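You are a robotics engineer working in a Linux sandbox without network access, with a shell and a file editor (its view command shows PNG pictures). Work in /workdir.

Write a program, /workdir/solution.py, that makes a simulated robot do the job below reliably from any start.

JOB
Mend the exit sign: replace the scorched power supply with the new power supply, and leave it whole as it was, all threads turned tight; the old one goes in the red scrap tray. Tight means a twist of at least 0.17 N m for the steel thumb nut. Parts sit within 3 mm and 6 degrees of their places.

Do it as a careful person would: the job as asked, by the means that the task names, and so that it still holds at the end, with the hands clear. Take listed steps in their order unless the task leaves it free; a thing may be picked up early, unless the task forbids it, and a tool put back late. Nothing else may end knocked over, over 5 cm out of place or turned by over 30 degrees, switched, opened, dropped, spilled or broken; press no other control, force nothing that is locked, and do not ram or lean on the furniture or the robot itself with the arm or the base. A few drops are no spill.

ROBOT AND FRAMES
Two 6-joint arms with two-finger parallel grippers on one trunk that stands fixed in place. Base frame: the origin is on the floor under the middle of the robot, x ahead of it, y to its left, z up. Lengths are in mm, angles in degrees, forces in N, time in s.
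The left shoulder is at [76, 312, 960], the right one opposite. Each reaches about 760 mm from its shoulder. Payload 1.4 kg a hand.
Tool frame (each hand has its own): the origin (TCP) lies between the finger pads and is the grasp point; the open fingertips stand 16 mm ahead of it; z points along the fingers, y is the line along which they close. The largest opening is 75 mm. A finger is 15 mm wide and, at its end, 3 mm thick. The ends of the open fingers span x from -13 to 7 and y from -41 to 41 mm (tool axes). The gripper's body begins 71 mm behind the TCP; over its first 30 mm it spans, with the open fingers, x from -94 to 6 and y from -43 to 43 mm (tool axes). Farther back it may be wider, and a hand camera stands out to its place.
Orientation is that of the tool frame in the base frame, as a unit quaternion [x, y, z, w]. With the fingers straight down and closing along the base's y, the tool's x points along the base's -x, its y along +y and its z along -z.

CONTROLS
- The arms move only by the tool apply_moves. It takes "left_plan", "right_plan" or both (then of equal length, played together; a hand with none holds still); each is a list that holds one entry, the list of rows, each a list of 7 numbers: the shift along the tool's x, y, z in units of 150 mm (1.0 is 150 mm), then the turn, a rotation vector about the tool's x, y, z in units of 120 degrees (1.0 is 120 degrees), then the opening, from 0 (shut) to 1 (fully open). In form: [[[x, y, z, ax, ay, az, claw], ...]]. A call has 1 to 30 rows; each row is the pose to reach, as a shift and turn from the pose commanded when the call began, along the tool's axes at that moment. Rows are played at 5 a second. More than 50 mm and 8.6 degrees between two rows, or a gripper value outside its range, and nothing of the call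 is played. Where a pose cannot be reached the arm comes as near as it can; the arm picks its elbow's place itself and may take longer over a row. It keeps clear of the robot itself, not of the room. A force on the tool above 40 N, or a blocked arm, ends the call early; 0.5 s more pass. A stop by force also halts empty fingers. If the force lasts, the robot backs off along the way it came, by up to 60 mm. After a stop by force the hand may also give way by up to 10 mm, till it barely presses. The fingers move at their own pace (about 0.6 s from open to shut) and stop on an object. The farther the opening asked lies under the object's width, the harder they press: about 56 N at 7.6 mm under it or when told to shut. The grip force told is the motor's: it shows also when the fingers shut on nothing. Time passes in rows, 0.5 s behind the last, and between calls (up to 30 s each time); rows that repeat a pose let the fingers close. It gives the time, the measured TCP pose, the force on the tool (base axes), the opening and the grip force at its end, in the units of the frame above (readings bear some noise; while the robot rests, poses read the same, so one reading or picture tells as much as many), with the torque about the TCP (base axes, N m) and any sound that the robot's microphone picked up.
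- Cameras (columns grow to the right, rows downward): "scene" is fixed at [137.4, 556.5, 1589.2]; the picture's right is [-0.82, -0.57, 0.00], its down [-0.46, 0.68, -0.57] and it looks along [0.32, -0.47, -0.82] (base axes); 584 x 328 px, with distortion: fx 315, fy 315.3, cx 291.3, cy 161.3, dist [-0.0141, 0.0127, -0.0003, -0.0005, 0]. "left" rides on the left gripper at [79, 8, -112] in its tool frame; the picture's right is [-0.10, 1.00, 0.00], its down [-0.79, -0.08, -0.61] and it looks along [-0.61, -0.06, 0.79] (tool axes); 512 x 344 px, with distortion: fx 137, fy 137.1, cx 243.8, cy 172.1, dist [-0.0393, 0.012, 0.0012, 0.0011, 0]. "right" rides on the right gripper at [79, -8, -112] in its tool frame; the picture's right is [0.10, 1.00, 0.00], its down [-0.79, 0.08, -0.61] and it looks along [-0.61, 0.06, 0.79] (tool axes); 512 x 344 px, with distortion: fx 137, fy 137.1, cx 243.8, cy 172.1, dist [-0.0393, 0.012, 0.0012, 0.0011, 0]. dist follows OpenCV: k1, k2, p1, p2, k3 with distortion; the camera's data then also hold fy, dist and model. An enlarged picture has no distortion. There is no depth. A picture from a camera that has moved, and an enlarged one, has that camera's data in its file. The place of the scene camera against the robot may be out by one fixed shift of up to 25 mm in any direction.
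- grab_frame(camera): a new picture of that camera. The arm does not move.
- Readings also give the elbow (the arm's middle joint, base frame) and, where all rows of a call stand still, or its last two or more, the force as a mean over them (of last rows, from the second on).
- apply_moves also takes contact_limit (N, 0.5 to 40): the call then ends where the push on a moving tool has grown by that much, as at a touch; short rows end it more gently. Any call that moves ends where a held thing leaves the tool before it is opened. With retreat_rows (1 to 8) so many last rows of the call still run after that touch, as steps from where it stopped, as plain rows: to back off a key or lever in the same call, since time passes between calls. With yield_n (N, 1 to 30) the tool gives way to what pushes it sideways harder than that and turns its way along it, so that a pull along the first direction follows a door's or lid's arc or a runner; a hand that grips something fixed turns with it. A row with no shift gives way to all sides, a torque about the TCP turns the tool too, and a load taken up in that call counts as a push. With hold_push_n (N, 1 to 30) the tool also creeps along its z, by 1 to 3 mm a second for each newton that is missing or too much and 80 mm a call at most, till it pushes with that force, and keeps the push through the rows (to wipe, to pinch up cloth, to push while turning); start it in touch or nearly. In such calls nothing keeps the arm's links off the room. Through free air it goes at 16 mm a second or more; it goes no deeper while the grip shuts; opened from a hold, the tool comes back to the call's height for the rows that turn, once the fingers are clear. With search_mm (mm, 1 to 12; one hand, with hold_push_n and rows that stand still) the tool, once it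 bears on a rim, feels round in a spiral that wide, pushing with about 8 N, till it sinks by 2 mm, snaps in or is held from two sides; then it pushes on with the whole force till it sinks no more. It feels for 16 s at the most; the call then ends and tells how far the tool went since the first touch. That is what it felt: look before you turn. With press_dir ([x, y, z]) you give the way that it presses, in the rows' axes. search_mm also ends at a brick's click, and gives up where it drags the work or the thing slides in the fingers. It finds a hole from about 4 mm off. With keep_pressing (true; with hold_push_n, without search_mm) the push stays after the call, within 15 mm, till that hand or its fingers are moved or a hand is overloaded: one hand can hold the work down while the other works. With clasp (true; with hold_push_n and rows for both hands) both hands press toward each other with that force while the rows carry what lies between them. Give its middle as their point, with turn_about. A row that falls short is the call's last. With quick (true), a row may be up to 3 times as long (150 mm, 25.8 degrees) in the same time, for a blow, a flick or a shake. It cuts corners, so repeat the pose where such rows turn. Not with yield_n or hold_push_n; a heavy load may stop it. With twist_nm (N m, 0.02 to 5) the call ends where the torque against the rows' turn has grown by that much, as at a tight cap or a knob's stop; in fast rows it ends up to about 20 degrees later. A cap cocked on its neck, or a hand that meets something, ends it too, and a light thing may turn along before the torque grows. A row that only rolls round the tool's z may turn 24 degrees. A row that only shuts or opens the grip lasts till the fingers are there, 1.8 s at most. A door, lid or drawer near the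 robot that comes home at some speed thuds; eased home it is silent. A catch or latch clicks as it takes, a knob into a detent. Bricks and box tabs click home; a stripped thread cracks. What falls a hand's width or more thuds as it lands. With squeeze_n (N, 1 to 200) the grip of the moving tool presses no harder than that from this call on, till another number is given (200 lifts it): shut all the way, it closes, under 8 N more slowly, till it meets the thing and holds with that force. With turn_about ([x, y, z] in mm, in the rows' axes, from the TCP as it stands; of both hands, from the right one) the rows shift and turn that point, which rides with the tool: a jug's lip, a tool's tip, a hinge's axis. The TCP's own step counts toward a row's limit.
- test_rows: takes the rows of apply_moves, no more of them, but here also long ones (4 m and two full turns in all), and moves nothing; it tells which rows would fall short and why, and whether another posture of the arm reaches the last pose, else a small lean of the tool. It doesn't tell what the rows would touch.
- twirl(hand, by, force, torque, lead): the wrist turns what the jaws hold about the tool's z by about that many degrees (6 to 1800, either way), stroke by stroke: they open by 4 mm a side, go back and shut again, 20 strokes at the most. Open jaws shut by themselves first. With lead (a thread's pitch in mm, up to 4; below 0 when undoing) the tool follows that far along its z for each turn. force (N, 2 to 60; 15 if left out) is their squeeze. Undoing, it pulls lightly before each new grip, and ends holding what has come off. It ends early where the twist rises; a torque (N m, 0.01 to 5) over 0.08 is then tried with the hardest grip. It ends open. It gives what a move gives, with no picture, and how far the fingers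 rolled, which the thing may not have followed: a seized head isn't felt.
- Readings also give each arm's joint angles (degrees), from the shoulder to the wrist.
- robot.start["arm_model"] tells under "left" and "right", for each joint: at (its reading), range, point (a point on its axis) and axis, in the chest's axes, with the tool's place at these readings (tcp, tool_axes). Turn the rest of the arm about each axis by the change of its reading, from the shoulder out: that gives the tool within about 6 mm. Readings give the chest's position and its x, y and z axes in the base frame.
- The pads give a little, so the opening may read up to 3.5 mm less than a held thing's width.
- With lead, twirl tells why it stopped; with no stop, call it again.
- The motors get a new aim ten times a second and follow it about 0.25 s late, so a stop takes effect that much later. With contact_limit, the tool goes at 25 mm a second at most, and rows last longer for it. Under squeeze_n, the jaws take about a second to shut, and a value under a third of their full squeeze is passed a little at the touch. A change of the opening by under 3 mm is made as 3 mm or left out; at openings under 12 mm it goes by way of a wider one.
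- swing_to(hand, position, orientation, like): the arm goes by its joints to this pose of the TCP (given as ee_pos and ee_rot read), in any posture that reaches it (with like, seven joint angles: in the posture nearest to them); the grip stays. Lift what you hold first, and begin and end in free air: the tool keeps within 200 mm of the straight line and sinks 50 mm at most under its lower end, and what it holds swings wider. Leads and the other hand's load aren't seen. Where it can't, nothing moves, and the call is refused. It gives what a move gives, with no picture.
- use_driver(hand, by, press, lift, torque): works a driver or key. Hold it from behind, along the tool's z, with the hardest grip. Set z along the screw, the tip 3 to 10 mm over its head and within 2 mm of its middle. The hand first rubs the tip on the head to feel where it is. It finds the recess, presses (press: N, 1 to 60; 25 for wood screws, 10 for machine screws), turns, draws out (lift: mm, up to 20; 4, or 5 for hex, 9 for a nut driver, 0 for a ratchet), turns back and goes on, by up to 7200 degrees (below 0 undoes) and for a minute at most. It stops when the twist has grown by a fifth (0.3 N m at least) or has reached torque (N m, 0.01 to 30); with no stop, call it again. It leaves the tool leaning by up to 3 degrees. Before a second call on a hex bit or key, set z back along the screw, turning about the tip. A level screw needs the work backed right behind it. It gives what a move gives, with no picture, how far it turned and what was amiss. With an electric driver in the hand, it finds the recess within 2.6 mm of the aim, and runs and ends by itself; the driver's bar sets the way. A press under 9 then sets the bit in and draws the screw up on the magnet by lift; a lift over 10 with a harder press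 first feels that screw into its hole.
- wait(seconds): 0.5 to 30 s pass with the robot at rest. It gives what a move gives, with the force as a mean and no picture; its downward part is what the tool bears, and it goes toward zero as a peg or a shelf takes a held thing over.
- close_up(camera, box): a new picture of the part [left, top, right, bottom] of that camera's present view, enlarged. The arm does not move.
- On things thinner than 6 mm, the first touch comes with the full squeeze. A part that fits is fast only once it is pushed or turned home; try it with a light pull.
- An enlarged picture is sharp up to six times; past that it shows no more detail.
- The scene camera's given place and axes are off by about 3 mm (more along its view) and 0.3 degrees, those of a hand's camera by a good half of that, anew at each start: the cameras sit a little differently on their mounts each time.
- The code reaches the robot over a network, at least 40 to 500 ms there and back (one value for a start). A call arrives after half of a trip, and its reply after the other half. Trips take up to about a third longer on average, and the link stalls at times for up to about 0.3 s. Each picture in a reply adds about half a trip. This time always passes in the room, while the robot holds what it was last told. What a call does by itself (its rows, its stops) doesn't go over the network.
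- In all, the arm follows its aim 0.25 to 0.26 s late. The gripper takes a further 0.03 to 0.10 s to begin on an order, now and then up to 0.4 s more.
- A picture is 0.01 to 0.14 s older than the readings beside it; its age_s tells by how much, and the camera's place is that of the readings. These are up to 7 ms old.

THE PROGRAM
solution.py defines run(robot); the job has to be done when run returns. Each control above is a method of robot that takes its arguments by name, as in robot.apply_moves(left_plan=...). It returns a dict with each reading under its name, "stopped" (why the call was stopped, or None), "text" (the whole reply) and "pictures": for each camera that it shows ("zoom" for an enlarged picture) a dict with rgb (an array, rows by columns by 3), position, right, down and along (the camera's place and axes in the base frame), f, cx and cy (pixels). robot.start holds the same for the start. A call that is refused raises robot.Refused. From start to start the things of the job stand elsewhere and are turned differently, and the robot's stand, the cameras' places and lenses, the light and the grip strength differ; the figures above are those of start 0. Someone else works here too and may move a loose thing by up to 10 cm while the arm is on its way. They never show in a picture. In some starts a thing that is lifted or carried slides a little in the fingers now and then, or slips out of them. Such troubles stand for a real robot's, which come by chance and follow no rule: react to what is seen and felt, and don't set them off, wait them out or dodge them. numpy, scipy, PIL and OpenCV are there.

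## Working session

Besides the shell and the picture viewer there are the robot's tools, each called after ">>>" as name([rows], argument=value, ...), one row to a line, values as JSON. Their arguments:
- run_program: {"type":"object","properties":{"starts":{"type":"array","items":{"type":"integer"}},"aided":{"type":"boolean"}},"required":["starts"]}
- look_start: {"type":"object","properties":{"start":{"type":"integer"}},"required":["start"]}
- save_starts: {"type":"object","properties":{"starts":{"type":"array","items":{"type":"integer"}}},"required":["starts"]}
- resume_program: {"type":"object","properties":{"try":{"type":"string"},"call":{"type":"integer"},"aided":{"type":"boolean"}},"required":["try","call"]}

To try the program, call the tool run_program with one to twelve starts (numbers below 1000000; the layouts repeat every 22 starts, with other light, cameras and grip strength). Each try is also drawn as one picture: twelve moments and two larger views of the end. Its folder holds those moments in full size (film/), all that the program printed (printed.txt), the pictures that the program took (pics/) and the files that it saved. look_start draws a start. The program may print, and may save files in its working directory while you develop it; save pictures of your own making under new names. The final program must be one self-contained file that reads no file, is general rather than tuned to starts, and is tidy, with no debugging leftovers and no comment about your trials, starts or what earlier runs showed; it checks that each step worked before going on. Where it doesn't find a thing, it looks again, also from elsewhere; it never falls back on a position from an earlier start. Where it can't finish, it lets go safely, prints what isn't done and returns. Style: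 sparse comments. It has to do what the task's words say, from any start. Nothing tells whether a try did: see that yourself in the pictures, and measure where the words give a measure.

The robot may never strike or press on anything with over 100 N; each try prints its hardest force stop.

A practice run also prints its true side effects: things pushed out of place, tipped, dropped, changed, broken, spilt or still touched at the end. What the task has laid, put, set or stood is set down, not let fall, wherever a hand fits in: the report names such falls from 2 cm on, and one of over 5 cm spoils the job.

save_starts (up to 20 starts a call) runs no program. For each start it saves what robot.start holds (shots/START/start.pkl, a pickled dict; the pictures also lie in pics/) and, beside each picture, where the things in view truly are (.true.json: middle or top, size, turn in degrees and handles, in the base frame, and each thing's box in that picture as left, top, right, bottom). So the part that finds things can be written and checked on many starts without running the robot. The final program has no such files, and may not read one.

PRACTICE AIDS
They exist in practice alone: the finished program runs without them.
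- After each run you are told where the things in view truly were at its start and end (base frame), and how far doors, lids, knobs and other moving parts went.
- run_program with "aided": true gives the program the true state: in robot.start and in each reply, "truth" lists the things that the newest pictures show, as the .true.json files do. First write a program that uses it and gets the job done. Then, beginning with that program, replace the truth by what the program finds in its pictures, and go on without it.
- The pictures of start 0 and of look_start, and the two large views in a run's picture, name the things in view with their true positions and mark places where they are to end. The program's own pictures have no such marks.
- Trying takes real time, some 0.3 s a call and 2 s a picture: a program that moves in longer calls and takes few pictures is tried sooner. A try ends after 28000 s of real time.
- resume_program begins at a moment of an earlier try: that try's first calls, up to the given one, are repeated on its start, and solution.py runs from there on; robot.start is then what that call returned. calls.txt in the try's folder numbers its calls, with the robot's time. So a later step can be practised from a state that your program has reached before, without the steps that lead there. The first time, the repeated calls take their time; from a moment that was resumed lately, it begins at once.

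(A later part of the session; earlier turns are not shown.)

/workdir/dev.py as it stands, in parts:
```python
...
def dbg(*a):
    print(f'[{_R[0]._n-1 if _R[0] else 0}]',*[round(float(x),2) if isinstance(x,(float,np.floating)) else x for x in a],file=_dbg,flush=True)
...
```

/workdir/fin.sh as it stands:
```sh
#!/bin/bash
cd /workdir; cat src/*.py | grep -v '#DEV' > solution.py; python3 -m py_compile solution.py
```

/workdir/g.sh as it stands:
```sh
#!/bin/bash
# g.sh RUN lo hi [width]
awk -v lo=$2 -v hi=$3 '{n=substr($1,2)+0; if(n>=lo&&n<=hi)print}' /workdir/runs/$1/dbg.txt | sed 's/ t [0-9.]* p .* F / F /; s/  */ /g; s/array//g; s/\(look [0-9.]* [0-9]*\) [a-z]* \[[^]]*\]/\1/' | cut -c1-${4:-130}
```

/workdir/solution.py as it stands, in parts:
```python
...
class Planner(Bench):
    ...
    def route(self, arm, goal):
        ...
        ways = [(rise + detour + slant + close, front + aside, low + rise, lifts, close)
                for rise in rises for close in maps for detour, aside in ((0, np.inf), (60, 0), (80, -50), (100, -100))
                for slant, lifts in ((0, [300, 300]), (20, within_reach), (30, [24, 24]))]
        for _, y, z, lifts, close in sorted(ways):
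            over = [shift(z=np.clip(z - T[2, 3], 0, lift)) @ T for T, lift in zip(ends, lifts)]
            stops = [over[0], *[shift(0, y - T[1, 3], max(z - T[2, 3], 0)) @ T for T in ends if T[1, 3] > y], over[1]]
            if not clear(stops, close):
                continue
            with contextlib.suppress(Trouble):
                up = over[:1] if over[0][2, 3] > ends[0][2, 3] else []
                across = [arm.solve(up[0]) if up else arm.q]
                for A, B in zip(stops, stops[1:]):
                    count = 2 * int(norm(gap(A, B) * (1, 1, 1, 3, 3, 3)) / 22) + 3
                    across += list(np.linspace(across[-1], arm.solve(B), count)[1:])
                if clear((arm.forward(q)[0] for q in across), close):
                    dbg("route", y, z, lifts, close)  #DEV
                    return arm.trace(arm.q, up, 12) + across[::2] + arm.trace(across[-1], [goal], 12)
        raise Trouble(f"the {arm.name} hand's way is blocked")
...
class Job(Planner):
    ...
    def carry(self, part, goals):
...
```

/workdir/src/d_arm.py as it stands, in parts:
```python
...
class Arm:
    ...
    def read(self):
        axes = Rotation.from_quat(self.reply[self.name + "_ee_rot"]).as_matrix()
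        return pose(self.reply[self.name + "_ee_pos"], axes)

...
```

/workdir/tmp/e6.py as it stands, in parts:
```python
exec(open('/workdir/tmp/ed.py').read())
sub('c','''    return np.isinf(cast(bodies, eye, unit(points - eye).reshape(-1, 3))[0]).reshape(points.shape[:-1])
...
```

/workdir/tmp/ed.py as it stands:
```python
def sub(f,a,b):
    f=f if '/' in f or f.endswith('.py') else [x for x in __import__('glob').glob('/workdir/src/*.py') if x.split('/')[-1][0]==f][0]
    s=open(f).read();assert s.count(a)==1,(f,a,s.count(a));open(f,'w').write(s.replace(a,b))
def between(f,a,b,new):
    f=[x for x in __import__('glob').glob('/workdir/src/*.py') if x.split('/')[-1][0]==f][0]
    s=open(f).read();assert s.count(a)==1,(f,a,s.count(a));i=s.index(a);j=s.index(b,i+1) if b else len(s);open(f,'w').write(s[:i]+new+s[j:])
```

>>> run_program(starts=[149,151,152,153,154,155,156,158,159,162])

```text
start 149: the program ran to its end; ended at 1286 s after 429 calls; force stops 0; side effects: none; picture: runs/058_start149/film.png
truly, at the start (base frame, mm): green sign hood middle [474.0, -270.0, 792.0], turned -133.0 degrees; black end clamp middle [562.0, -177.0, 795.0], turned -133.0 degrees; black end clamp middle [386.0, -363.0, 795.0], turned 47.0 degrees; new power supply middle [495.0, -63.0, 760.0], turned -11.0 degrees; steel thumb nut middle [566.0, -172.0, 823.0], turned -133.0 degrees; steel thumb nut middle [382.0, -367.0, 823.0], turned -133.0 degrees; scrap tray top [234.0, -449.0, 752.0], turned -159.0 degrees; red scrap tray middle [234.0, -449.0, 763.0], turned -159.0 degrees; exit sign leaflet middle [606.0, -336.0, 897.0], turned -131.0 degrees
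truly, at the end (base frame, mm): green sign hood middle [474.0, -270.0, 792.0], turned -133.0 degrees; black end clamp middle [562.0, -178.0, 795.0], turned -134.0 degrees; black end clamp middle [385.0, -363.0, 795.0], turned 46.0 degrees; new power supply middle [474.0, -270.0, 781.0], turned -133.0 degrees; steel thumb nut middle [566.0, -172.0, 823.0], turned -158.0 degrees; steel thumb nut middle [382.0, -367.0, 823.0], turned -133.0 degrees; scorched power supply middle [230.0, -450.0, 764.0], turned -129.0 degrees; scrap tray top [234.0, -449.0, 752.0], turned -159.0 degrees; exit sign leaflet middle [606.0, -336.0, 897.0], turned -131.0 degrees; red scrap tray middle [234.0, -449.0, 763.0], turned -159.0 degrees
done

start 151: the program ran to its end; ended at 1170 s after 411 calls; force stops 0; side effects: none; picture: runs/058_start151/film.png
truly, at the start (base frame, mm): green sign hood middle [457.0, -200.0, 776.0], turned -129.0 degrees; black end clamp middle [536.0, -99.0, 778.0], turned -129.0 degrees; black end clamp middle [377.0, -300.0, 778.0], turned 51.0 degrees; new power supply middle [394.0, -146.0, 744.0], turned -121.0 degrees; steel thumb nut middle [540.0, -95.0, 806.0], turned -129.0 degrees; steel thumb nut middle [373.0, -304.0, 806.0], turned -129.0 degrees; scrap tray top [211.0, -407.0, 736.0], turned -153.0 degrees; red scrap tray middle [211.0, -407.0, 747.0], turned -153.0 degrees; exit sign leaflet middle [546.0, -321.0, 881.0], turned -127.0 degrees; blue plug lead middle [632.0, 214.0, 735.0]
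truly, at the end (base frame, mm): green sign hood middle [457.0, -200.0, 776.0], turned -129.0 degrees; black end clamp middle [536.0, -100.0, 778.0], turned -129.0 degrees; black end clamp middle [376.0, -300.0, 778.0], turned 51.0 degrees; new power supply middle [457.0, -200.0, 765.0], turned -129.0 degrees; steel thumb nut middle [540.0, -95.0, 806.0], turned -180.0 degrees; steel thumb nut middle [373.0, -304.0, 806.0], turned -103.0 degrees; scorched power supply middle [215.0, -417.0, 748.0], turned -122.0 degrees; scrap tray top [211.0, -407.0, 736.0], turned -153.0 degrees; exit sign leaflet middle [546.0, -321.0, 881.0], turned -127.0 degrees; red scrap tray middle [211.0, -407.0, 747.0], turned -153.0 degrees; blue plug lead middle [632.0, 214.0, 735.0]
done

start 152: the program ran to its end; ended at 1216 s after 409 calls; force stops 0; side effects: none; picture: runs/058_start152/film.png
truly, at the start (base frame, mm): green sign hood middle [531.0, 41.0, 776.0], turned -97.0 degrees; black end clamp middle [546.0, 168.0, 779.0], turned -97.0 degrees; black end clamp middle [516.0, -86.0, 779.0], turned 83.0 degrees; new power supply middle [428.0, 175.0, 744.0], turned -29.0 degrees; steel thumb nut middle [546.0, 174.0, 807.0], turned -97.0 degrees; steel thumb nut middle [516.0, -92.0, 807.0], turned -97.0 degrees; scrap tray top [406.0, -204.0, 736.0], turned -125.0 degrees; red scrap tray middle [406.0, -204.0, 747.0], turned -125.0 degrees; blue plug lead middle [461.0, 484.0, 735.0]; red plug lead middle [474.0, 599.0, 735.0]; blue barrel plug middle [543.0, 442.0, 739.0], turned -97.0 degrees; blue barrel plug middle [551.0, 507.0, 739.0], turned -97.0 degrees; red barrel plug middle [556.0, 556.0, 739.0], turned -97.0 degrees; exit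 sign leaflet middle [670.0, -63.0, 881.0], turned -98.0 degrees; red barrel plug middle [564.0, 621.0, 739.0], turned -97.0 degrees
truly, at the end (base frame, mm): green sign hood middle [531.0, 41.0, 776.0], turned -96.0 degrees; black end clamp middle [545.0, 169.0, 779.0], turned -96.0 degrees; black end clamp middle [516.0, -87.0, 779.0], turned 83.0 degrees; new power supply middle [531.0, 41.0, 765.0], turned -97.0 degrees; steel thumb nut middle [546.0, 174.0, 807.0], turned 167.0 degrees; steel thumb nut middle [516.0, -92.0, 807.0], turned -126.0 degrees; scorched power supply middle [405.0, -204.0, 748.0], turned -111.0 degrees; scrap tray top [406.0, -204.0, 736.0], turned -125.0 degrees; red scrap tray middle [406.0, -204.0, 747.0], turned -125.0 degrees; blue plug lead middle [461.0, 484.0, 735.0]; blue barrel plug middle [543.0, 442.0, 739.0], turned -97.0 degrees; exit sign leaflet middle [670.0, -63.0, 881.0], turned -98.0 degrees
done

start 153: the program ran to its end; ended at 1225 s after 435 calls; force stops 0; side effects: none; picture: runs/058_start153/film.png
truly, at the start (base frame, mm): green sign hood middle [502.0, 23.0, 781.0], turned -96.0 degrees; black end clamp middle [515.0, 150.0, 784.0], turned -96.0 degrees; black end clamp middle [488.0, -104.0, 784.0], turned 84.0 degrees; new power supply middle [381.0, 233.0, 749.0], turned -159.0 degrees; steel thumb nut middle [516.0, 156.0, 812.0], turned -96.0 degrees; steel thumb nut middle [487.0, -110.0, 812.0], turned -96.0 degrees; scrap tray top [390.0, -270.0, 741.0], turned -73.0 degrees; blue plug lead middle [428.0, 466.0, 740.0]; red scrap tray middle [390.0, -270.0, 752.0], turned -73.0 degrees; red plug lead middle [441.0, 581.0, 740.0]; blue barrel plug middle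 [511.0, 424.0, 744.0], turned -96.0 degrees; blue barrel plug middle [518.0, 490.0, 744.0], turned -96.0 degrees; red barrel plug middle [524.0, 538.0, 744.0], turned -96.0 degrees; red barrel plug middle [531.0, 604.0, 744.0], turned -96.0 degrees; exit sign leaflet middle [639.0, 10.0, 886.0], turned -91.0 degrees
truly, at the end (base frame, mm): green sign hood middle [502.0, 23.0, 781.0], turned -96.0 degrees; black end clamp middle [515.0, 151.0, 784.0], turned -96.0 degrees; black end clamp middle [487.0, -105.0, 784.0], turned 84.0 degrees; new power supply middle [502.0, 23.0, 770.0], turned -96.0 degrees; steel thumb nut middle [516.0, 156.0, 812.0], turned 171.0 degrees; steel thumb nut middle [487.0, -110.0, 812.0], turned -98.0 degrees; scorched power supply middle [388.0, -272.0, 753.0], turned -103.0 degrees; scrap tray top [390.0, -270.0, 741.0], turned -73.0 degrees; red scrap tray middle [390.0, -270.0, 752.0], turned -73.0 degrees; blue plug lead middle [428.0, 466.0, 740.0]; blue barrel plug middle [511.0, 424.0, 744.0], turned -96.0 degrees; exit sign leaflet middle [639.0, 10.0, 886.0], turned -91.0 degrees; blue barrel plug middle [518.0, 490.0, 744.0], turned -96.0 degrees
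done

start 154: the program ran to its end; ended at 1237 s after 418 calls; force stops 0; side effects: none; picture: runs/058_start154/film.png
truly, at the start (base frame, mm): green sign hood middle [508.0, 101.0, 787.0], turned -87.0 degrees; black end clamp middle [502.0, 228.0, 789.0], turned -87.0 degrees; black end clamp middle [513.0, -27.0, 789.0], turned 93.0 degrees; new power supply middle [473.0, 403.0, 755.0], turned -125.0 degrees; steel thumb nut middle [502.0, 234.0, 817.0], turned -87.0 degrees; steel thumb nut middle [514.0, -33.0, 817.0], turned -87.0 degrees; scrap tray top [523.0, -178.0, 747.0], turned -96.0 degrees; blue plug lead middle [368.0, 527.0, 746.0]; red plug lead middle [363.0, 643.0, 746.0]; blue barrel plug middle [456.0, 498.0, 750.0], turned -87.0 degrees; blue barrel plug middle [453.0, 564.0, 750.0], turned -87.0 degrees; red barrel plug middle [451.0, 613.0, 750.0], turned -87.0 degrees; red scrap tray middle [523.0, -178.0, 758.0], turned -96.0 degrees; red barrel plug middle [448.0, 679.0, 750.0], turned -87.0 degrees
truly, at the end (base frame, mm): green sign hood middle [507.0, 101.0, 787.0], turned -87.0 degrees; black end clamp middle [502.0, 228.0, 789.0], turned -88.0 degrees; black end clamp middle [512.0, -26.0, 789.0], turned 93.0 degrees; new power supply middle [508.0, 101.0, 776.0], turned -88.0 degrees; steel thumb nut middle [502.0, 234.0, 817.0], turned -177.0 degrees; steel thumb nut middle [514.0, -33.0, 817.0], turned -100.0 degrees; scorched power supply middle [521.0, -180.0, 759.0], turned 99.0 degrees; scrap tray top [523.0, -178.0, 747.0], turned -96.0 degrees; red scrap tray middle [523.0, -178.0, 758.0], turned -96.0 degrees; exit sign leaflet middle [658.0, 167.0, 892.0], turned -87.0 degrees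; blue barrel plug middle [456.0, 498.0, 750.0], turned -87.0 degrees; blue plug lead middle [368.0, 527.0, 746.0]; blue barrel plug middle [453.0, 564.0, 750.0], turned -87.0 degrees
done

start 155: the program ran to its end; ended at 1224 s after 403 calls; force stops 0; side effects: none; picture: runs/058_start155/film.png
truly, at the start (base frame, mm): green sign hood middle [512.0, 46.0, 777.0], turned -83.0 degrees; black end clamp middle [497.0, 173.0, 780.0], turned -83.0 degrees; black end clamp middle [527.0, -81.0, 780.0], turned 97.0 degrees; new power supply middle [372.0, 361.0, 745.0], turned -148.0 degrees; steel thumb nut middle [496.0, 179.0, 808.0], turned -83.0 degrees; steel thumb nut middle [528.0, -87.0, 808.0], turned -83.0 degrees; scrap tray top [457.0, -273.0, 737.0], turned -62.0 degrees; blue plug lead middle [342.0, 462.0, 736.0]; red plug lead middle [328.0, 576.0, 736.0]; blue barrel plug middle [424.0, 505.0, 740.0], turned -83.0 degrees; blue barrel plug middle [432.0, 439.0, 740.0], turned -83.0 degrees; red barrel plug middle [419.0, 553.0, 740.0], turned -83.0 degrees; red barrel plug middle [411.0, 619.0, 740.0], turned -83.0 degrees; red scrap tray middle [457.0, -273.0, 748.0], turned -62.0 degrees; exit sign leaflet middle [658.0, 46.0, 882.0], turned -82.0 degrees
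truly, at the end (base frame, mm): green sign hood middle [512.0, 46.0, 777.0], turned -83.0 degrees; black end clamp middle [496.0, 174.0, 780.0], turned -83.0 degrees; black end clamp middle [526.0, -82.0, 780.0], turned 96.0 degrees; new power supply middle [512.0, 46.0, 766.0], turned -84.0 degrees; steel thumb nut middle [496.0, 179.0, 808.0], turned 140.0 degrees; steel thumb nut middle [528.0, -87.0, 808.0], turned -69.0 degrees; scorched power supply middle [453.0, -274.0, 749.0], turned -121.0 degrees; scrap tray top [457.0, -273.0, 737.0], turned -62.0 degrees; red scrap tray middle [457.0, -273.0, 748.0], turned -62.0 degrees; blue plug lead middle [342.0, 462.0, 736.0]; blue barrel plug middle [432.0, 439.0, 740.0], turned -83.0 degrees; blue barrel plug middle [424.0, 505.0, 740.0], turned -83.0 degrees; red barrel plug middle [419.0, 553.0, 740.0], turned -83.0 degrees; red plug lead middle [328.0, 576.0, 736.0]
done

start 156: the program ran to its end; ended at 1173 s after 399 calls; force stops 0; side effects: none; picture: runs/058_start156/film.png
truly, at the start (base frame, mm): green sign hood middle [515.0, 88.0, 789.0], turned -91.0 degrees; black end clamp middle [518.0, 216.0, 791.0], turned -91.0 degrees; black end clamp middle [512.0, -40.0, 791.0], turned 89.0 degrees; new power supply middle [534.0, 402.0, 757.0], turned -31.0 degrees; steel thumb nut middle [518.0, 222.0, 819.0], turned -91.0 degrees; steel thumb nut middle [511.0, -46.0, 819.0], turned -91.0 degrees; scrap tray top [454.0, -165.0, 749.0], turned -120.0 degrees; blue plug lead middle [406.0, 523.0, 748.0]; red scrap tray middle [454.0, -165.0, 760.0], turned -120.0 degrees; red plug lead middle [409.0, 639.0, 748.0]; blue barrel plug middle [492.0, 488.0, 752.0],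 turned -91.0 degrees; blue barrel plug middle [494.0, 554.0, 752.0], turned -92.0 degrees; red barrel plug middle [495.0, 603.0, 752.0], turned -91.0 degrees; red barrel plug middle [497.0, 669.0, 752.0], turned -92.0 degrees
truly, at the end (base frame, mm): green sign hood middle [515.0, 88.0, 789.0], turned -92.0 degrees; black end clamp middle [518.0, 216.0, 791.0], turned -91.0 degrees; black end clamp middle [511.0, -40.0, 791.0], turned 85.0 degrees; new power supply middle [515.0, 88.0, 778.0], turned -92.0 degrees; steel thumb nut middle [518.0, 222.0, 819.0], turned -95.0 degrees; steel thumb nut middle [511.0, -46.0, 819.0], turned -150.0 degrees; scorched power supply middle [439.0, -160.0, 761.0], turned -30.0 degrees; scrap tray top [454.0, -165.0, 749.0], turned -120.0 degrees; red scrap tray middle [454.0, -165.0, 760.0], turned -120.0 degrees; exit sign leaflet middle [654.0, 191.0, 894.0], turned -88.0 degrees; blue plug lead middle [406.0, 523.0, 748.0]; blue barrel plug middle [492.0, 488.0, 752.0], turned -91.0 degrees; blue barrel plug middle [494.0, 554.0, 752.0], turned -92.0 degrees
done

start 158: the program ran to its end; ended at 1331 s after 386 calls; force stops 0; side effects: none; picture: runs/058_start158/film.png
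truly, at the start (base frame, mm): green sign hood middle [509.0, -24.0, 788.0], turned -93.0 degrees; black end clamp middle [515.0, 104.0, 791.0], turned -93.0 degrees; black end clamp middle [503.0, -152.0, 791.0], turned 87.0 degrees; new power supply middle [407.0, 283.0, 756.0], turned 23.0 degrees; steel thumb nut middle [515.0, 110.0, 819.0], turned -93.0 degrees; steel thumb nut middle [502.0, -158.0, 819.0], turned -93.0 degrees; scrap tray top [451.0, -343.0, 748.0], turned -62.0 degrees; blue plug lead middle [410.0, 414.0, 747.0]; red plug lead middle [415.0, 529.0, 747.0]; red scrap tray middle [451.0, -343.0, 759.0], turned -62.0 degrees; blue barrel plug middle [498.0, 442.0, 751.0], turned -93.0 degrees; blue barrel plug middle [495.0, 376.0, 751.0], turned -93.0 degrees; red barrel plug middle [500.0, 491.0, 751.0], turned -93.0 degrees; exit sign leaflet middle [629.0, -138.0, 893.0], turned -91.0 degrees; red barrel plug middle [504.0, 557.0, 751.0], turned -93.0 degrees
truly, at the end (base frame, mm): green sign hood middle [509.0, -24.0, 788.0], turned -93.0 degrees; black end clamp middle [514.0, 104.0, 791.0], turned -93.0 degrees; black end clamp middle [502.0, -153.0, 791.0], turned 87.0 degrees; new power supply middle [509.0, -24.0, 777.0], turned -93.0 degrees; steel thumb nut middle [515.0, 110.0, 819.0], turned 131.0 degrees; steel thumb nut middle [502.0, -158.0, 819.0], turned -115.0 degrees; scorched power supply middle [447.0, -342.0, 760.0], turned -107.0 degrees; scrap tray top [451.0, -343.0, 748.0], turned -62.0 degrees; red scrap tray middle [451.0, -343.0, 759.0], turned -62.0 degrees; blue plug lead middle [410.0, 414.0, 747.0]; blue barrel plug middle [495.0, 376.0, 751.0], turned -93.0 degrees; exit sign leaflet middle [629.0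, -138.0, 893.0], turned -91.0 degrees; blue barrel plug middle [498.0, 442.0, 751.0], turned -93.0 degrees; red plug lead middle [415.0, 529.0, 747.0]; red barrel plug middle [500.0, 491.0, 751.0], turned -93.0 degrees
done

start 159: the program ran to its end; ended at 1394 s after 487 calls; force stops 0; side effects: none; picture: runs/058_start159/film.png
truly, at the start (base frame, mm): green sign hood middle [508.0, -51.0, 784.0], turned -92.0 degrees; black end clamp middle [512.0, 77.0, 787.0], turned -92.0 degrees; black end clamp middle [504.0, -179.0, 787.0], turned 88.0 degrees; new power supply middle [570.0, 222.0, 752.0], turned 94.0 degrees; steel thumb nut middle [512.0, 83.0, 815.0], turned -92.0 degrees; steel thumb nut middle [504.0, -185.0, 815.0], turned -92.0 degrees; scrap tray top [406.0, -345.0, 744.0], turned -120.0 degrees; blue plug lead middle [401.0, 385.0, 744.0]; red scrap tray middle [406.0, -345.0, 755.0], turned -120.0 degrees; red plug lead middle [404.0, 500.0, 744.0]; blue barrel plug middle [489.0, 415.0, 747.0], turned -92.0 degrees; red barrel plug middle [490.0, 464.0, 747.0], turned -92.0 degrees; blue barrel plug middle [487.0, 349.0, 747.0], turned -92.0 degrees; red barrel plug middle [492.0, 530.0, 747.0], turned -92.0 degrees; exit sign leaflet middle [632.0, -57.0, 890.0], turned -91.0 degrees
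truly, at the end (base frame, mm): green sign hood middle [507.0, -52.0, 784.0], turned -92.0 degrees; black end clamp middle [511.0, 78.0, 787.0], turned -92.0 degrees; black end clamp middle [503.0, -179.0, 787.0], turned 88.0 degrees; new power supply middle [508.0, -51.0, 774.0], turned -92.0 degrees; steel thumb nut middle [512.0, 83.0, 815.0], turned -21.0 degrees; steel thumb nut middle [504.0, -185.0, 815.0], turned -117.0 degrees; scorched power supply middle [404.0, -346.0, 756.0], turned -105.0 degrees; scrap tray top [407.0, -345.0, 744.0], turned -120.0 degrees; red scrap tray middle [407.0, -345.0, 755.0], turned -120.0 degrees; blue plug lead middle [401.0, 385.0, 744.0]; blue barrel plug middle [487.0, 349.0, 747.0], turned -92.0 degrees; blue barrel plug middle [489.0, 415.0, 747.0], turned -92.0 degrees; red plug lead middle [404.0, 500.0, 744.0]; exit sign leaflet middle [632.0, -57.0, 890.0], turned -91.0 degrees; red barrel plug middle [490.0, 464.0, 747.0], turned -92.0 degrees; red barrel plug middle [492.0, 530.0, 747.0], turned -92.0 degrees
done

start 162: the program ran to its end; ended at 1278 s after 414 calls; force stops 0; side effects: none; picture: runs/058_start162/film.png
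truly, at the start (base frame, mm): green sign hood middle [490.0, 25.0, 782.0], turned -88.0 degrees; black end clamp middle [486.0, 152.0, 785.0], turned -88.0 degrees; black end clamp middle [495.0, -103.0, 785.0], turned 92.0 degrees; new power supply middle [473.0, 255.0, 750.0], turned 179.0 degrees; steel thumb nut middle [485.0, 158.0, 813.0], turned -88.0 degrees; steel thumb nut middle [495.0, -109.0, 813.0], turned -88.0 degrees; scrap tray top [456.0, -286.0, 742.0], turned -110.0 degrees; blue plug lead middle [354.0, 452.0, 741.0]; red plug lead middle [351.0, 568.0, 741.0]; blue barrel plug middle [442.0, 423.0, 745.0], turned -88.0 degrees; blue barrel plug middle [440.0, 489.0, 745.0], turned -88.0 degrees; red barrel plug middle [438.0, 537.0, 745.0], turned -88.0 degrees; red scrap tray middle [456.0, -286.0, 753.0], turned -110.0 degrees; red barrel plug middle [436.0, 603.0, 745.0], turned -88.0 degrees; exit sign leaflet middle [640.0, 65.0, 887.0], turned -91.0 degrees
truly, at the end (base frame, mm): green sign hood middle [490.0, 25.0, 782.0], turned -88.0 degrees; black end clamp middle [485.0, 153.0, 785.0], turned -88.0 degrees; black end clamp middle [494.0, -104.0, 785.0], turned 92.0 degrees; new power supply middle [490.0, 25.0, 771.0], turned -88.0 degrees; steel thumb nut middle [485.0, 158.0, 813.0], turned 156.0 degrees; steel thumb nut middle [495.0, -109.0, 813.0], turned -89.0 degrees; scorched power supply middle [451.0, -291.0, 754.0], turned -109.0 degrees; scrap tray top [456.0, -286.0, 742.0], turned -110.0 degrees; red scrap tray middle [456.0, -286.0, 753.0], turned -110.0 degrees; blue barrel plug middle [442.0, 423.0, 745.0], turned -88.0 degrees; blue plug lead middle [354.0, 452.0, 741.0]; blue barrel plug middle [440.0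, 489.0, 745.0], turned -88.0 degrees; exit sign leaflet middle [640.0, 65.0, 887.0], turned -91.0 degrees; red barrel plug middle [438.0, 537.0, 745.0], turned -88.0 degrees; red plug lead middle [351.0, 568.0, 741.0]
done
```

```bash
cd /workdir; cp -r src old/src_0104j; python3 sm.py 058 | sed 's/| label[^|]*//' | cut -c1-330
```

```text
058_start149 taps 2 1 5 1 6 3 | seat 0.5 0.8 0.6 0.6 6.7 5.2 | fin 0.9 1.0 0.4 0.4 0.6 | tight 0.36 0.36 | push 10 | badlooks 1 | low 33:nut0.56 37:nut0.53 258:nut0.57 289:nut0.56 290:nut0.61
    [163]pop; [197]snap
058_start151 taps 1 1 1 1 1 1 | seat 0.1 0.6 0.2 0.8 5.9 5.6 | fin 0.6 0.7 0.8 0.2 0.4 | tight 0.35 0.4 | push 10 | badlooks 0 | low 140:stud0.17
    [114]stopped in row 6 (right hand): the held thing left the tool;; [114]stopped in row 6 (right hand): the held thing left the tool; the comma; [169]pop; [201]snap
058_start152 taps 1 1 1 1 2 2 | seat 0.3 0.8 0.3 0.4 5.8 6.4 | fin 0.7 0.5 1.1 0.7 0.8 | tight 0.45 0.35 | push 10 | badlooks 0 | low 108:supply0.02 110:supply0.02 214:nut0.6
    [26]stopped in row 3 (left hand): the held thing left the tool; ; [26]stopped in row 3 (left hand): the held thing left the tool; the comman; [166]pop; [176]the new supply is not where it was; [199]snap
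058_start153 taps 2 1 1 1 2 1 | seat 0.6 1.0 0.3 0.7 6.2 6.5 | fin 0.8 0.8 1.2 0.9 0.8 | tight 0.42 0.46 | push 10 | badlooks 0 | low 249:hood0.13 251:hood0.13
    [128]stopped in row 7 (left hand): the held thing left the tool; ; [128]stopped in row 7 (left hand): the held thing left the tool; the comman; [170]pop; [204]snap; [215]stopped in row 5 (left hand): the held thing left the tool; ; [215]stopped in row 5 (left hand): the held thing left the tool; the comman; [229]the hood is 
058_start154 taps 7 1 1 1 2 6 | seat 0.1 1.0 1.0 0.7 5.9 6.3 | fin 0.7 1.2 1.1 0.8 0.8 | tight 0.44 0.34 | push 10 18 | badlooks 0 | low
    [149]pop; [208]snap
058_start155 taps 5 1 1 1 2 1 | seat 0.2 1.4 0.8 1.2 6.8 5.9 | fin 0.9 1.2 1.0 1.0 0.7 | tight 0.42 0.5 | push 10 18 | badlooks 0 | low
    [152]pop; [196]snap
058_start156 taps 1 1 1 1 3 2 | seat 0.2 0.8 0.8 0.3 5.7 6.3 | fin 0.3 0.4 1.1 0.4 0.4 | tight 0.46 0.52 | push 10 | badlooks 0 | low 141:nut0.0 143:nut0.0 147:stud0.06 194:nut0.61
    [152]pop; [175]snap; [226]the right thumb nut is not where it was
058_start158 taps 1 1 1 1 3 1 | seat 0.1 1.0 0.8 0.7 6.3 6.0 | fin 0.7 0.9 0.6 0.4 0.3 | tight 0.44 0.42 | push 10 | badlooks 1 | low 195:nut0.52
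    [149]pop; [172]snap
058_start159 taps 1 1 1 1 9 1 | seat 0.1 0.5 0.7 0.7 6.2 6.1 | fin 0.3 1.2 0.5 0.4 0.6 | tight 0.44 0.39 | push 10 18 | badlooks 4 | low 42:stud0.06 325:hood0.3 327:hood0.25
    [65]thud stopped in row 18 (left hand): the held thing left the ; [65]stopped in row 18 (left hand): the held thing left the tool; the comma; [153]stopped in row 8 (left hand): the held thing left the tool; ; [153]stopped in row 8 (left hand): the held thing left the tool; the comman; [169]the hood is not where it was; [199]
058_start162 taps 2 1 3 1 1 5 | seat 0.2 0.7 0.7 0.7 6.5 6.1 | fin 0.6 0.9 0.7 0.3 0.6 | tight 0.43 0.38 | push 10 | badlooks 0 | low 128:hood0.05 130:hood0.03
    [150]pop; [186]snap; [193]the hood is not where it was
```

```bash
cd /workdir && grep -h "final .*clamp" runs/04[3789]*/dbg.txt runs/05[1578]*/dbg.txt | python3 -c "
import sys,re,numpy as np
v=np.array([[float(x) for x in l.split('[')[-1].strip().strip(']').split()] for l in sys.stdin]);print(len(v),np.sort(v[:,5]).round(1)[[0,1,2,3,4,5,6,7,-8,-7,-6,-5,-4,-3,-2,-1]])"; ./g.sh 058_start156 236 330 170 | grep -E "stroke|tight|seated|reach|plan|DONE" | cut -c1-120 | awk 'NR<12 || NR>22' | head -50; grep final runs/058_start156/dbg.txt
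```

```text
112 [-2.8 -1.4 -0.7 -0.7 -0.6 -0.5 -0.5 -0.4  1.6  1.9  2.1  2.1  2.2  2.6
  2.6  4.1]
[238] plan right thumb nut 2.23 22 [('right', ([ 2., -3., 20.]), 20, ([134., 0.]), 60, 90)]
[242] reach right thumb nut [0.4 1.05 0.87]
[256] seated [-0.04 0.13 5.74 -0.01 -0.01 -0. ] []
[256] DONE put on the right thumb nut cpu 47.22 time 712.7
[256] stroke -163.75 right 25 [-42 105]
[260] reach right thumb nut [-0.93 -1.78 0.12]
[262] stroke 22.2 0.04 5.41 [ 0.41 0.85 0.95 0.29 -0.46 0.28] []
[264] stroke 22.7 0.01 5.0 [-1.05 -0.49 -0.2 -0.04 0.07 0.06] []
[266] stroke 23.3 0.1 4.6 [-0.21 0.43 1.78 0.16 -0.06 0.17] []
[268] stroke 24.0 0.06 4.19 [-0.51 -0.38 1.33 0.28 -0.09 0.44] []
[270] stroke 22.7 0.04 3.78 [ 1.36 1.55 0.52 0.09 -0.26 0.25] []
[289] stroke 22.4 0.02 0.92 [ 0.9 1.52 0.58 0.17 -0.29 -0.04] []
[291] stroke 23.8 0.03 0.84 [-0.42 -0.46 -3.28 0.03 0.05 0.17] []
[292] stroke 23.5 0.03 0.76 [-0.18 -0.31 -3.35 0.07 0.06 0.16] []
[293] stroke 22.7 0.02 0.69 [-0.77 0.5 -3.64 0.01 0.13 0.25] []
[294] stroke 22.7 0.04 0.61 [-0.25 0.79 -3.42 0.01 -0.06 0.14] []
[295] stroke 22.4 -0.02 0.53 [ 0.25 0.67 -3.4 -0.08 -0.07 0.17] []
[296] stroke 22.4 0.03 0.51 [ 0.08 0.65 -3.4 -0.18 -0.06 0.2 ] []
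[298] stroke 23.5 0.05 0.43 [-0.71 -0.15 1.41 -0.07 0.34 0.09] []
[299] stroke 23.3 0.04 0.36 [-0.83 -0.02 1.47 -0.12 0.14 0.43] []
[300] stroke 23.3 0.02 0.28 [-0.35 0.16 0.83 0.06 0.35 0.41] []
[301] stroke 22.4 0.05 0.2 [-0.44 1.23 0.99 0.35 0.2 0.23] []
[302] stroke 22.4 0.03 0.12 [ 0.22 1.15 1.12 0.39 -0.15 0.03] []
[303] stroke 22.4 0.08 0.1 [ 0.22 0.92 0.96 0.43 -0.23 0.2 ] []
[305] stroke 23.8 0.06 0.03 [-1.41 -0.29 -0.05 0.19 0.53 0.04] []
[306] stroke 23.5 0.02 0.0 [-1.18 0.29 -0.44 0.31 0.38 0.04] []
[307] stroke 23.3 0.04 0.0 [-0.65 0.48 -0.92 0.14 0.22 0.43] []
[308] stroke 22.4 0.01 0.0 [-0.68 -0.83 -0.97 -0.18 0.04 0.29] []
[309] stroke 22.4 -0.01 0.0 [-1.11 -0.44 -0.53 -0.21 0.06 0.14] []
[310] stroke 22.4 0.02 0.0 [-0.89 -0.54 -0.51 -0.2 0.03 0.51] []
[312] stroke 22.4 0.03 0.0 [-2.41 0.41 0.61 0.26 0.89 0.49] []
[313] stroke 22.4 0.46 0.0 [-2.78 1.8 0.72 1.09 0.38 2.65] []
[313] tight 0.46 [ 0.12 -0.69 0.29 0.33 1.16 2.82]
[315] DONE tighten the right thumb nut cpu 49.04 time 928.8
[315] plan left thumb nut 0.0 22 [('left', ([ 2., -3., 20.]), 20, ([-134., 0.]), -120, -90)]
[321] reach left thumb nut [ 0.45 0.02 -0.36]
[391] final hood [ 0.04 -0.13  0.31  0.49 -0.09 -0.05]
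[393] final left end clamp [ 0.13 -0.39 -0.    0.05  0.3   0.16]
[395] final right end clamp [ 0.27 -0.99  0.27  0.12 -0.1  -2.78]
[397] final left thumb nut [ 0.27  0.22  0.28 -0.02  0.05  0.  ]
[399] final right thumb nut [ 0.15 -0.02  0.36  0.12 -0.2   0.04]
```

```bash
cd /workdir && python3 - <<'E'
import glob,re,numpy as np
out=[]
for d in sorted(glob.glob('runs/04[03789]*')+glob.glob('runs/05[1578]*')):
    try:L=open(d+'/dbg.txt').read().split('\n')
    except:continue
    cur=[]
    for l in L:
        if 'DONE' in l:cur=[]
        m=re.match(r'\[\d+\] stroke (\S+) (-?[\d.]+) (\S+) \[',l)
        if m and 'left' not in l and 'right' not in l:cur.append((float(m[2]),float(m[3])))
        m=re.match(r'\[\d+\] tight (\S+)',l)
        if m:
            free=[t for t,z in cur if z>0.5]
            out.append((float(m[1]),max(free),np.mean(free),d[5:]))
a=np.array([o[:3] for o in out]);print(len(a),'final',a[:,0].min(),a[:,0].max(),'maxfree',np.sort(a[:,1])[-8:],'meanfree',np.sort(a[:,2])[-5:].round(2))
print('margin vs max',np.sort(a[:,0]-a[:,1])[:8].round(2),'vs mean',np.sort(a[:,0]-a[:,2])[:5].round(2))
E
grep -il crack runs/0[45]*/dbg.txt; sed -n 250,267p src/b_shapes.py
```

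```text
126 final 0.34 0.58 maxfree [0.12 0.12 0.12 0.12 0.13 0.13 0.13 0.14] meanfree [0.06 0.06 0.06 0.06 0.06]
margin vs max [0.22 0.22 0.23 0.23 0.23 0.24 0.24 0.24] vs mean [0.28 0.29 0.29 0.29 0.29]

    def give_to(self, arm):
        T, self.arm = self.T, arm
        self.T = T

    def over_home(self, T):
        return norm(T[:2, 3] - self.home[:2, 3]) < 5 and tilt_of(T) < 12 and not self.tipped

    def is_home(self):
        """Whether it rests in its seat; a nut anywhere on its thread."""
        off = gap(self.home, self.T)
        if self.solids is NUT:
            off[2:] = max(off[2] - THREAD, 0), tilt_of(self.T), 0, 0
        at_rest = self.found and not (self.arm or self.loose or self.tipped)
        return at_rest and norm(off[:3]) < 2.4 and norm(off[3:]) < 4.5

    def fits(self, width):
        return np.ptp(self.solids[0].corners[:, 1]) - 4 < width < self.width + (5 if self.tipped else 2)
```

```bash
cd /workdir && python3 - <<'E'
exec(open('tmp/ed.py').read())
sub('g',"""                with contextlib.suppress(Trouble):
                    self.carry(part, self.spots)""","""                with contextlib.suppress(Trouble, ValueError):
                    self.carry(part, self.spots)""")
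E
./fin.sh; python3 lint.py; grep -nE "dbg|snap\(|show\(|tru\(|truth|open\(|pickle|\.id\b|DEV|print\(" solution.py; wc solution.py; cp solution.py old/solution_059_final.py; rm -rf old/src_0104j; cp -r src old/src_0104j; cat src/c_vision.py | grep -v '#DEV' | sed -n 155,200p
```

```text
1773:            print(f"Stopped: {trouble}. Not done: " + "; ".join(name for name, *_ in steps[done:]) + ".")
1775:    print("The exit sign is mended.")
 1775 11045 89958 solution.py


class Fit:
    """The motion D that lays the bodies' edges on those in the pictures. spread limits it, in the pivot's axes."""

    def __init__(self, pictures, bodies, pivot, spread, within, others=(), carried=()):
        spread = np.asarray(spread, float)
        self.D, self.share, self.count, self.sought, self.covariance = np.eye(4), 0.0, 0, 1, np.diag(spread ** 2)
        widest = np.clip(within / min(picture.pixel_size(pivot[:3, 3]) for picture in pictures), 5, 40)
        for reach in np.geomspace(widest, 2, int(np.log(widest / 2) * 2) + 2).round().astype(int):
            around = list(others) + [body.moved(self.D) for body in carried]
            edges = [Edges(picture, [body.moved(self.D) for body in bodies], around, reach) for picture in pictures]
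            found, sure = np.concatenate([e.found for e in edges]), np.concatenate([e.sure for e in edges])
            if len(found) < 8:
                if reach > 6:
                    continue
                return
            begin = inv(self.D)
            for scale in np.geomspace(max(reach * 0.6, 0.8), max(reach * 0.15, 0.5), 5):
                at = self.D @ pivot
                error, J = (np.concatenate(column) for column in zip(*[e.errors(self.D @ begin, at) for e in edges]))
                weight = found * np.where(sure, 1, 0.6) / (1 + (error / scale) ** 2) ** 2 / (2 * scale) ** 2
                H = (J.T * weight) @ J + np.diag(spread ** -2.0)
                pulled = (J.T * weight) @ error - as_vector(inv(pivot) @ at) / spread ** 2
                self.D = as_pose(as_vector(at @ as_pose(np.linalg.solve(H, pulled)) @ inv(pivot)))
        good = found & (np.abs(error) < 1.2)
        self.count, self.sought = int(good.sum()), len(good)
        self.share = np.average(good, weights=np.where(sure, 1, 0.25))
        axes = np.kron(np.eye(2), at[:3, :3])
        self.covariance = axes @ np.linalg.inv(H) @ axes.T


def best_fit(pictures, bodies, pivot, ranges, others, carried=()):
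    """Tries ever wider ranges (spread, within, and a motion to begin with), and keeps a later fit if clearly better."""
    best = None
    for spread, within, *begin in ranges:
        D = begin[0] if begin else np.eye(4)
        fit = Fit(pictures, [body.moved(D) for body in bodies], pivot, spread, within, others, carried)
        fit.D = fit.D @ D
        if best is None or fit.share > best.share + 0.07:
            best = fit
        if best.share > (0.78 if begin else 0.88):
            break
    return best
```

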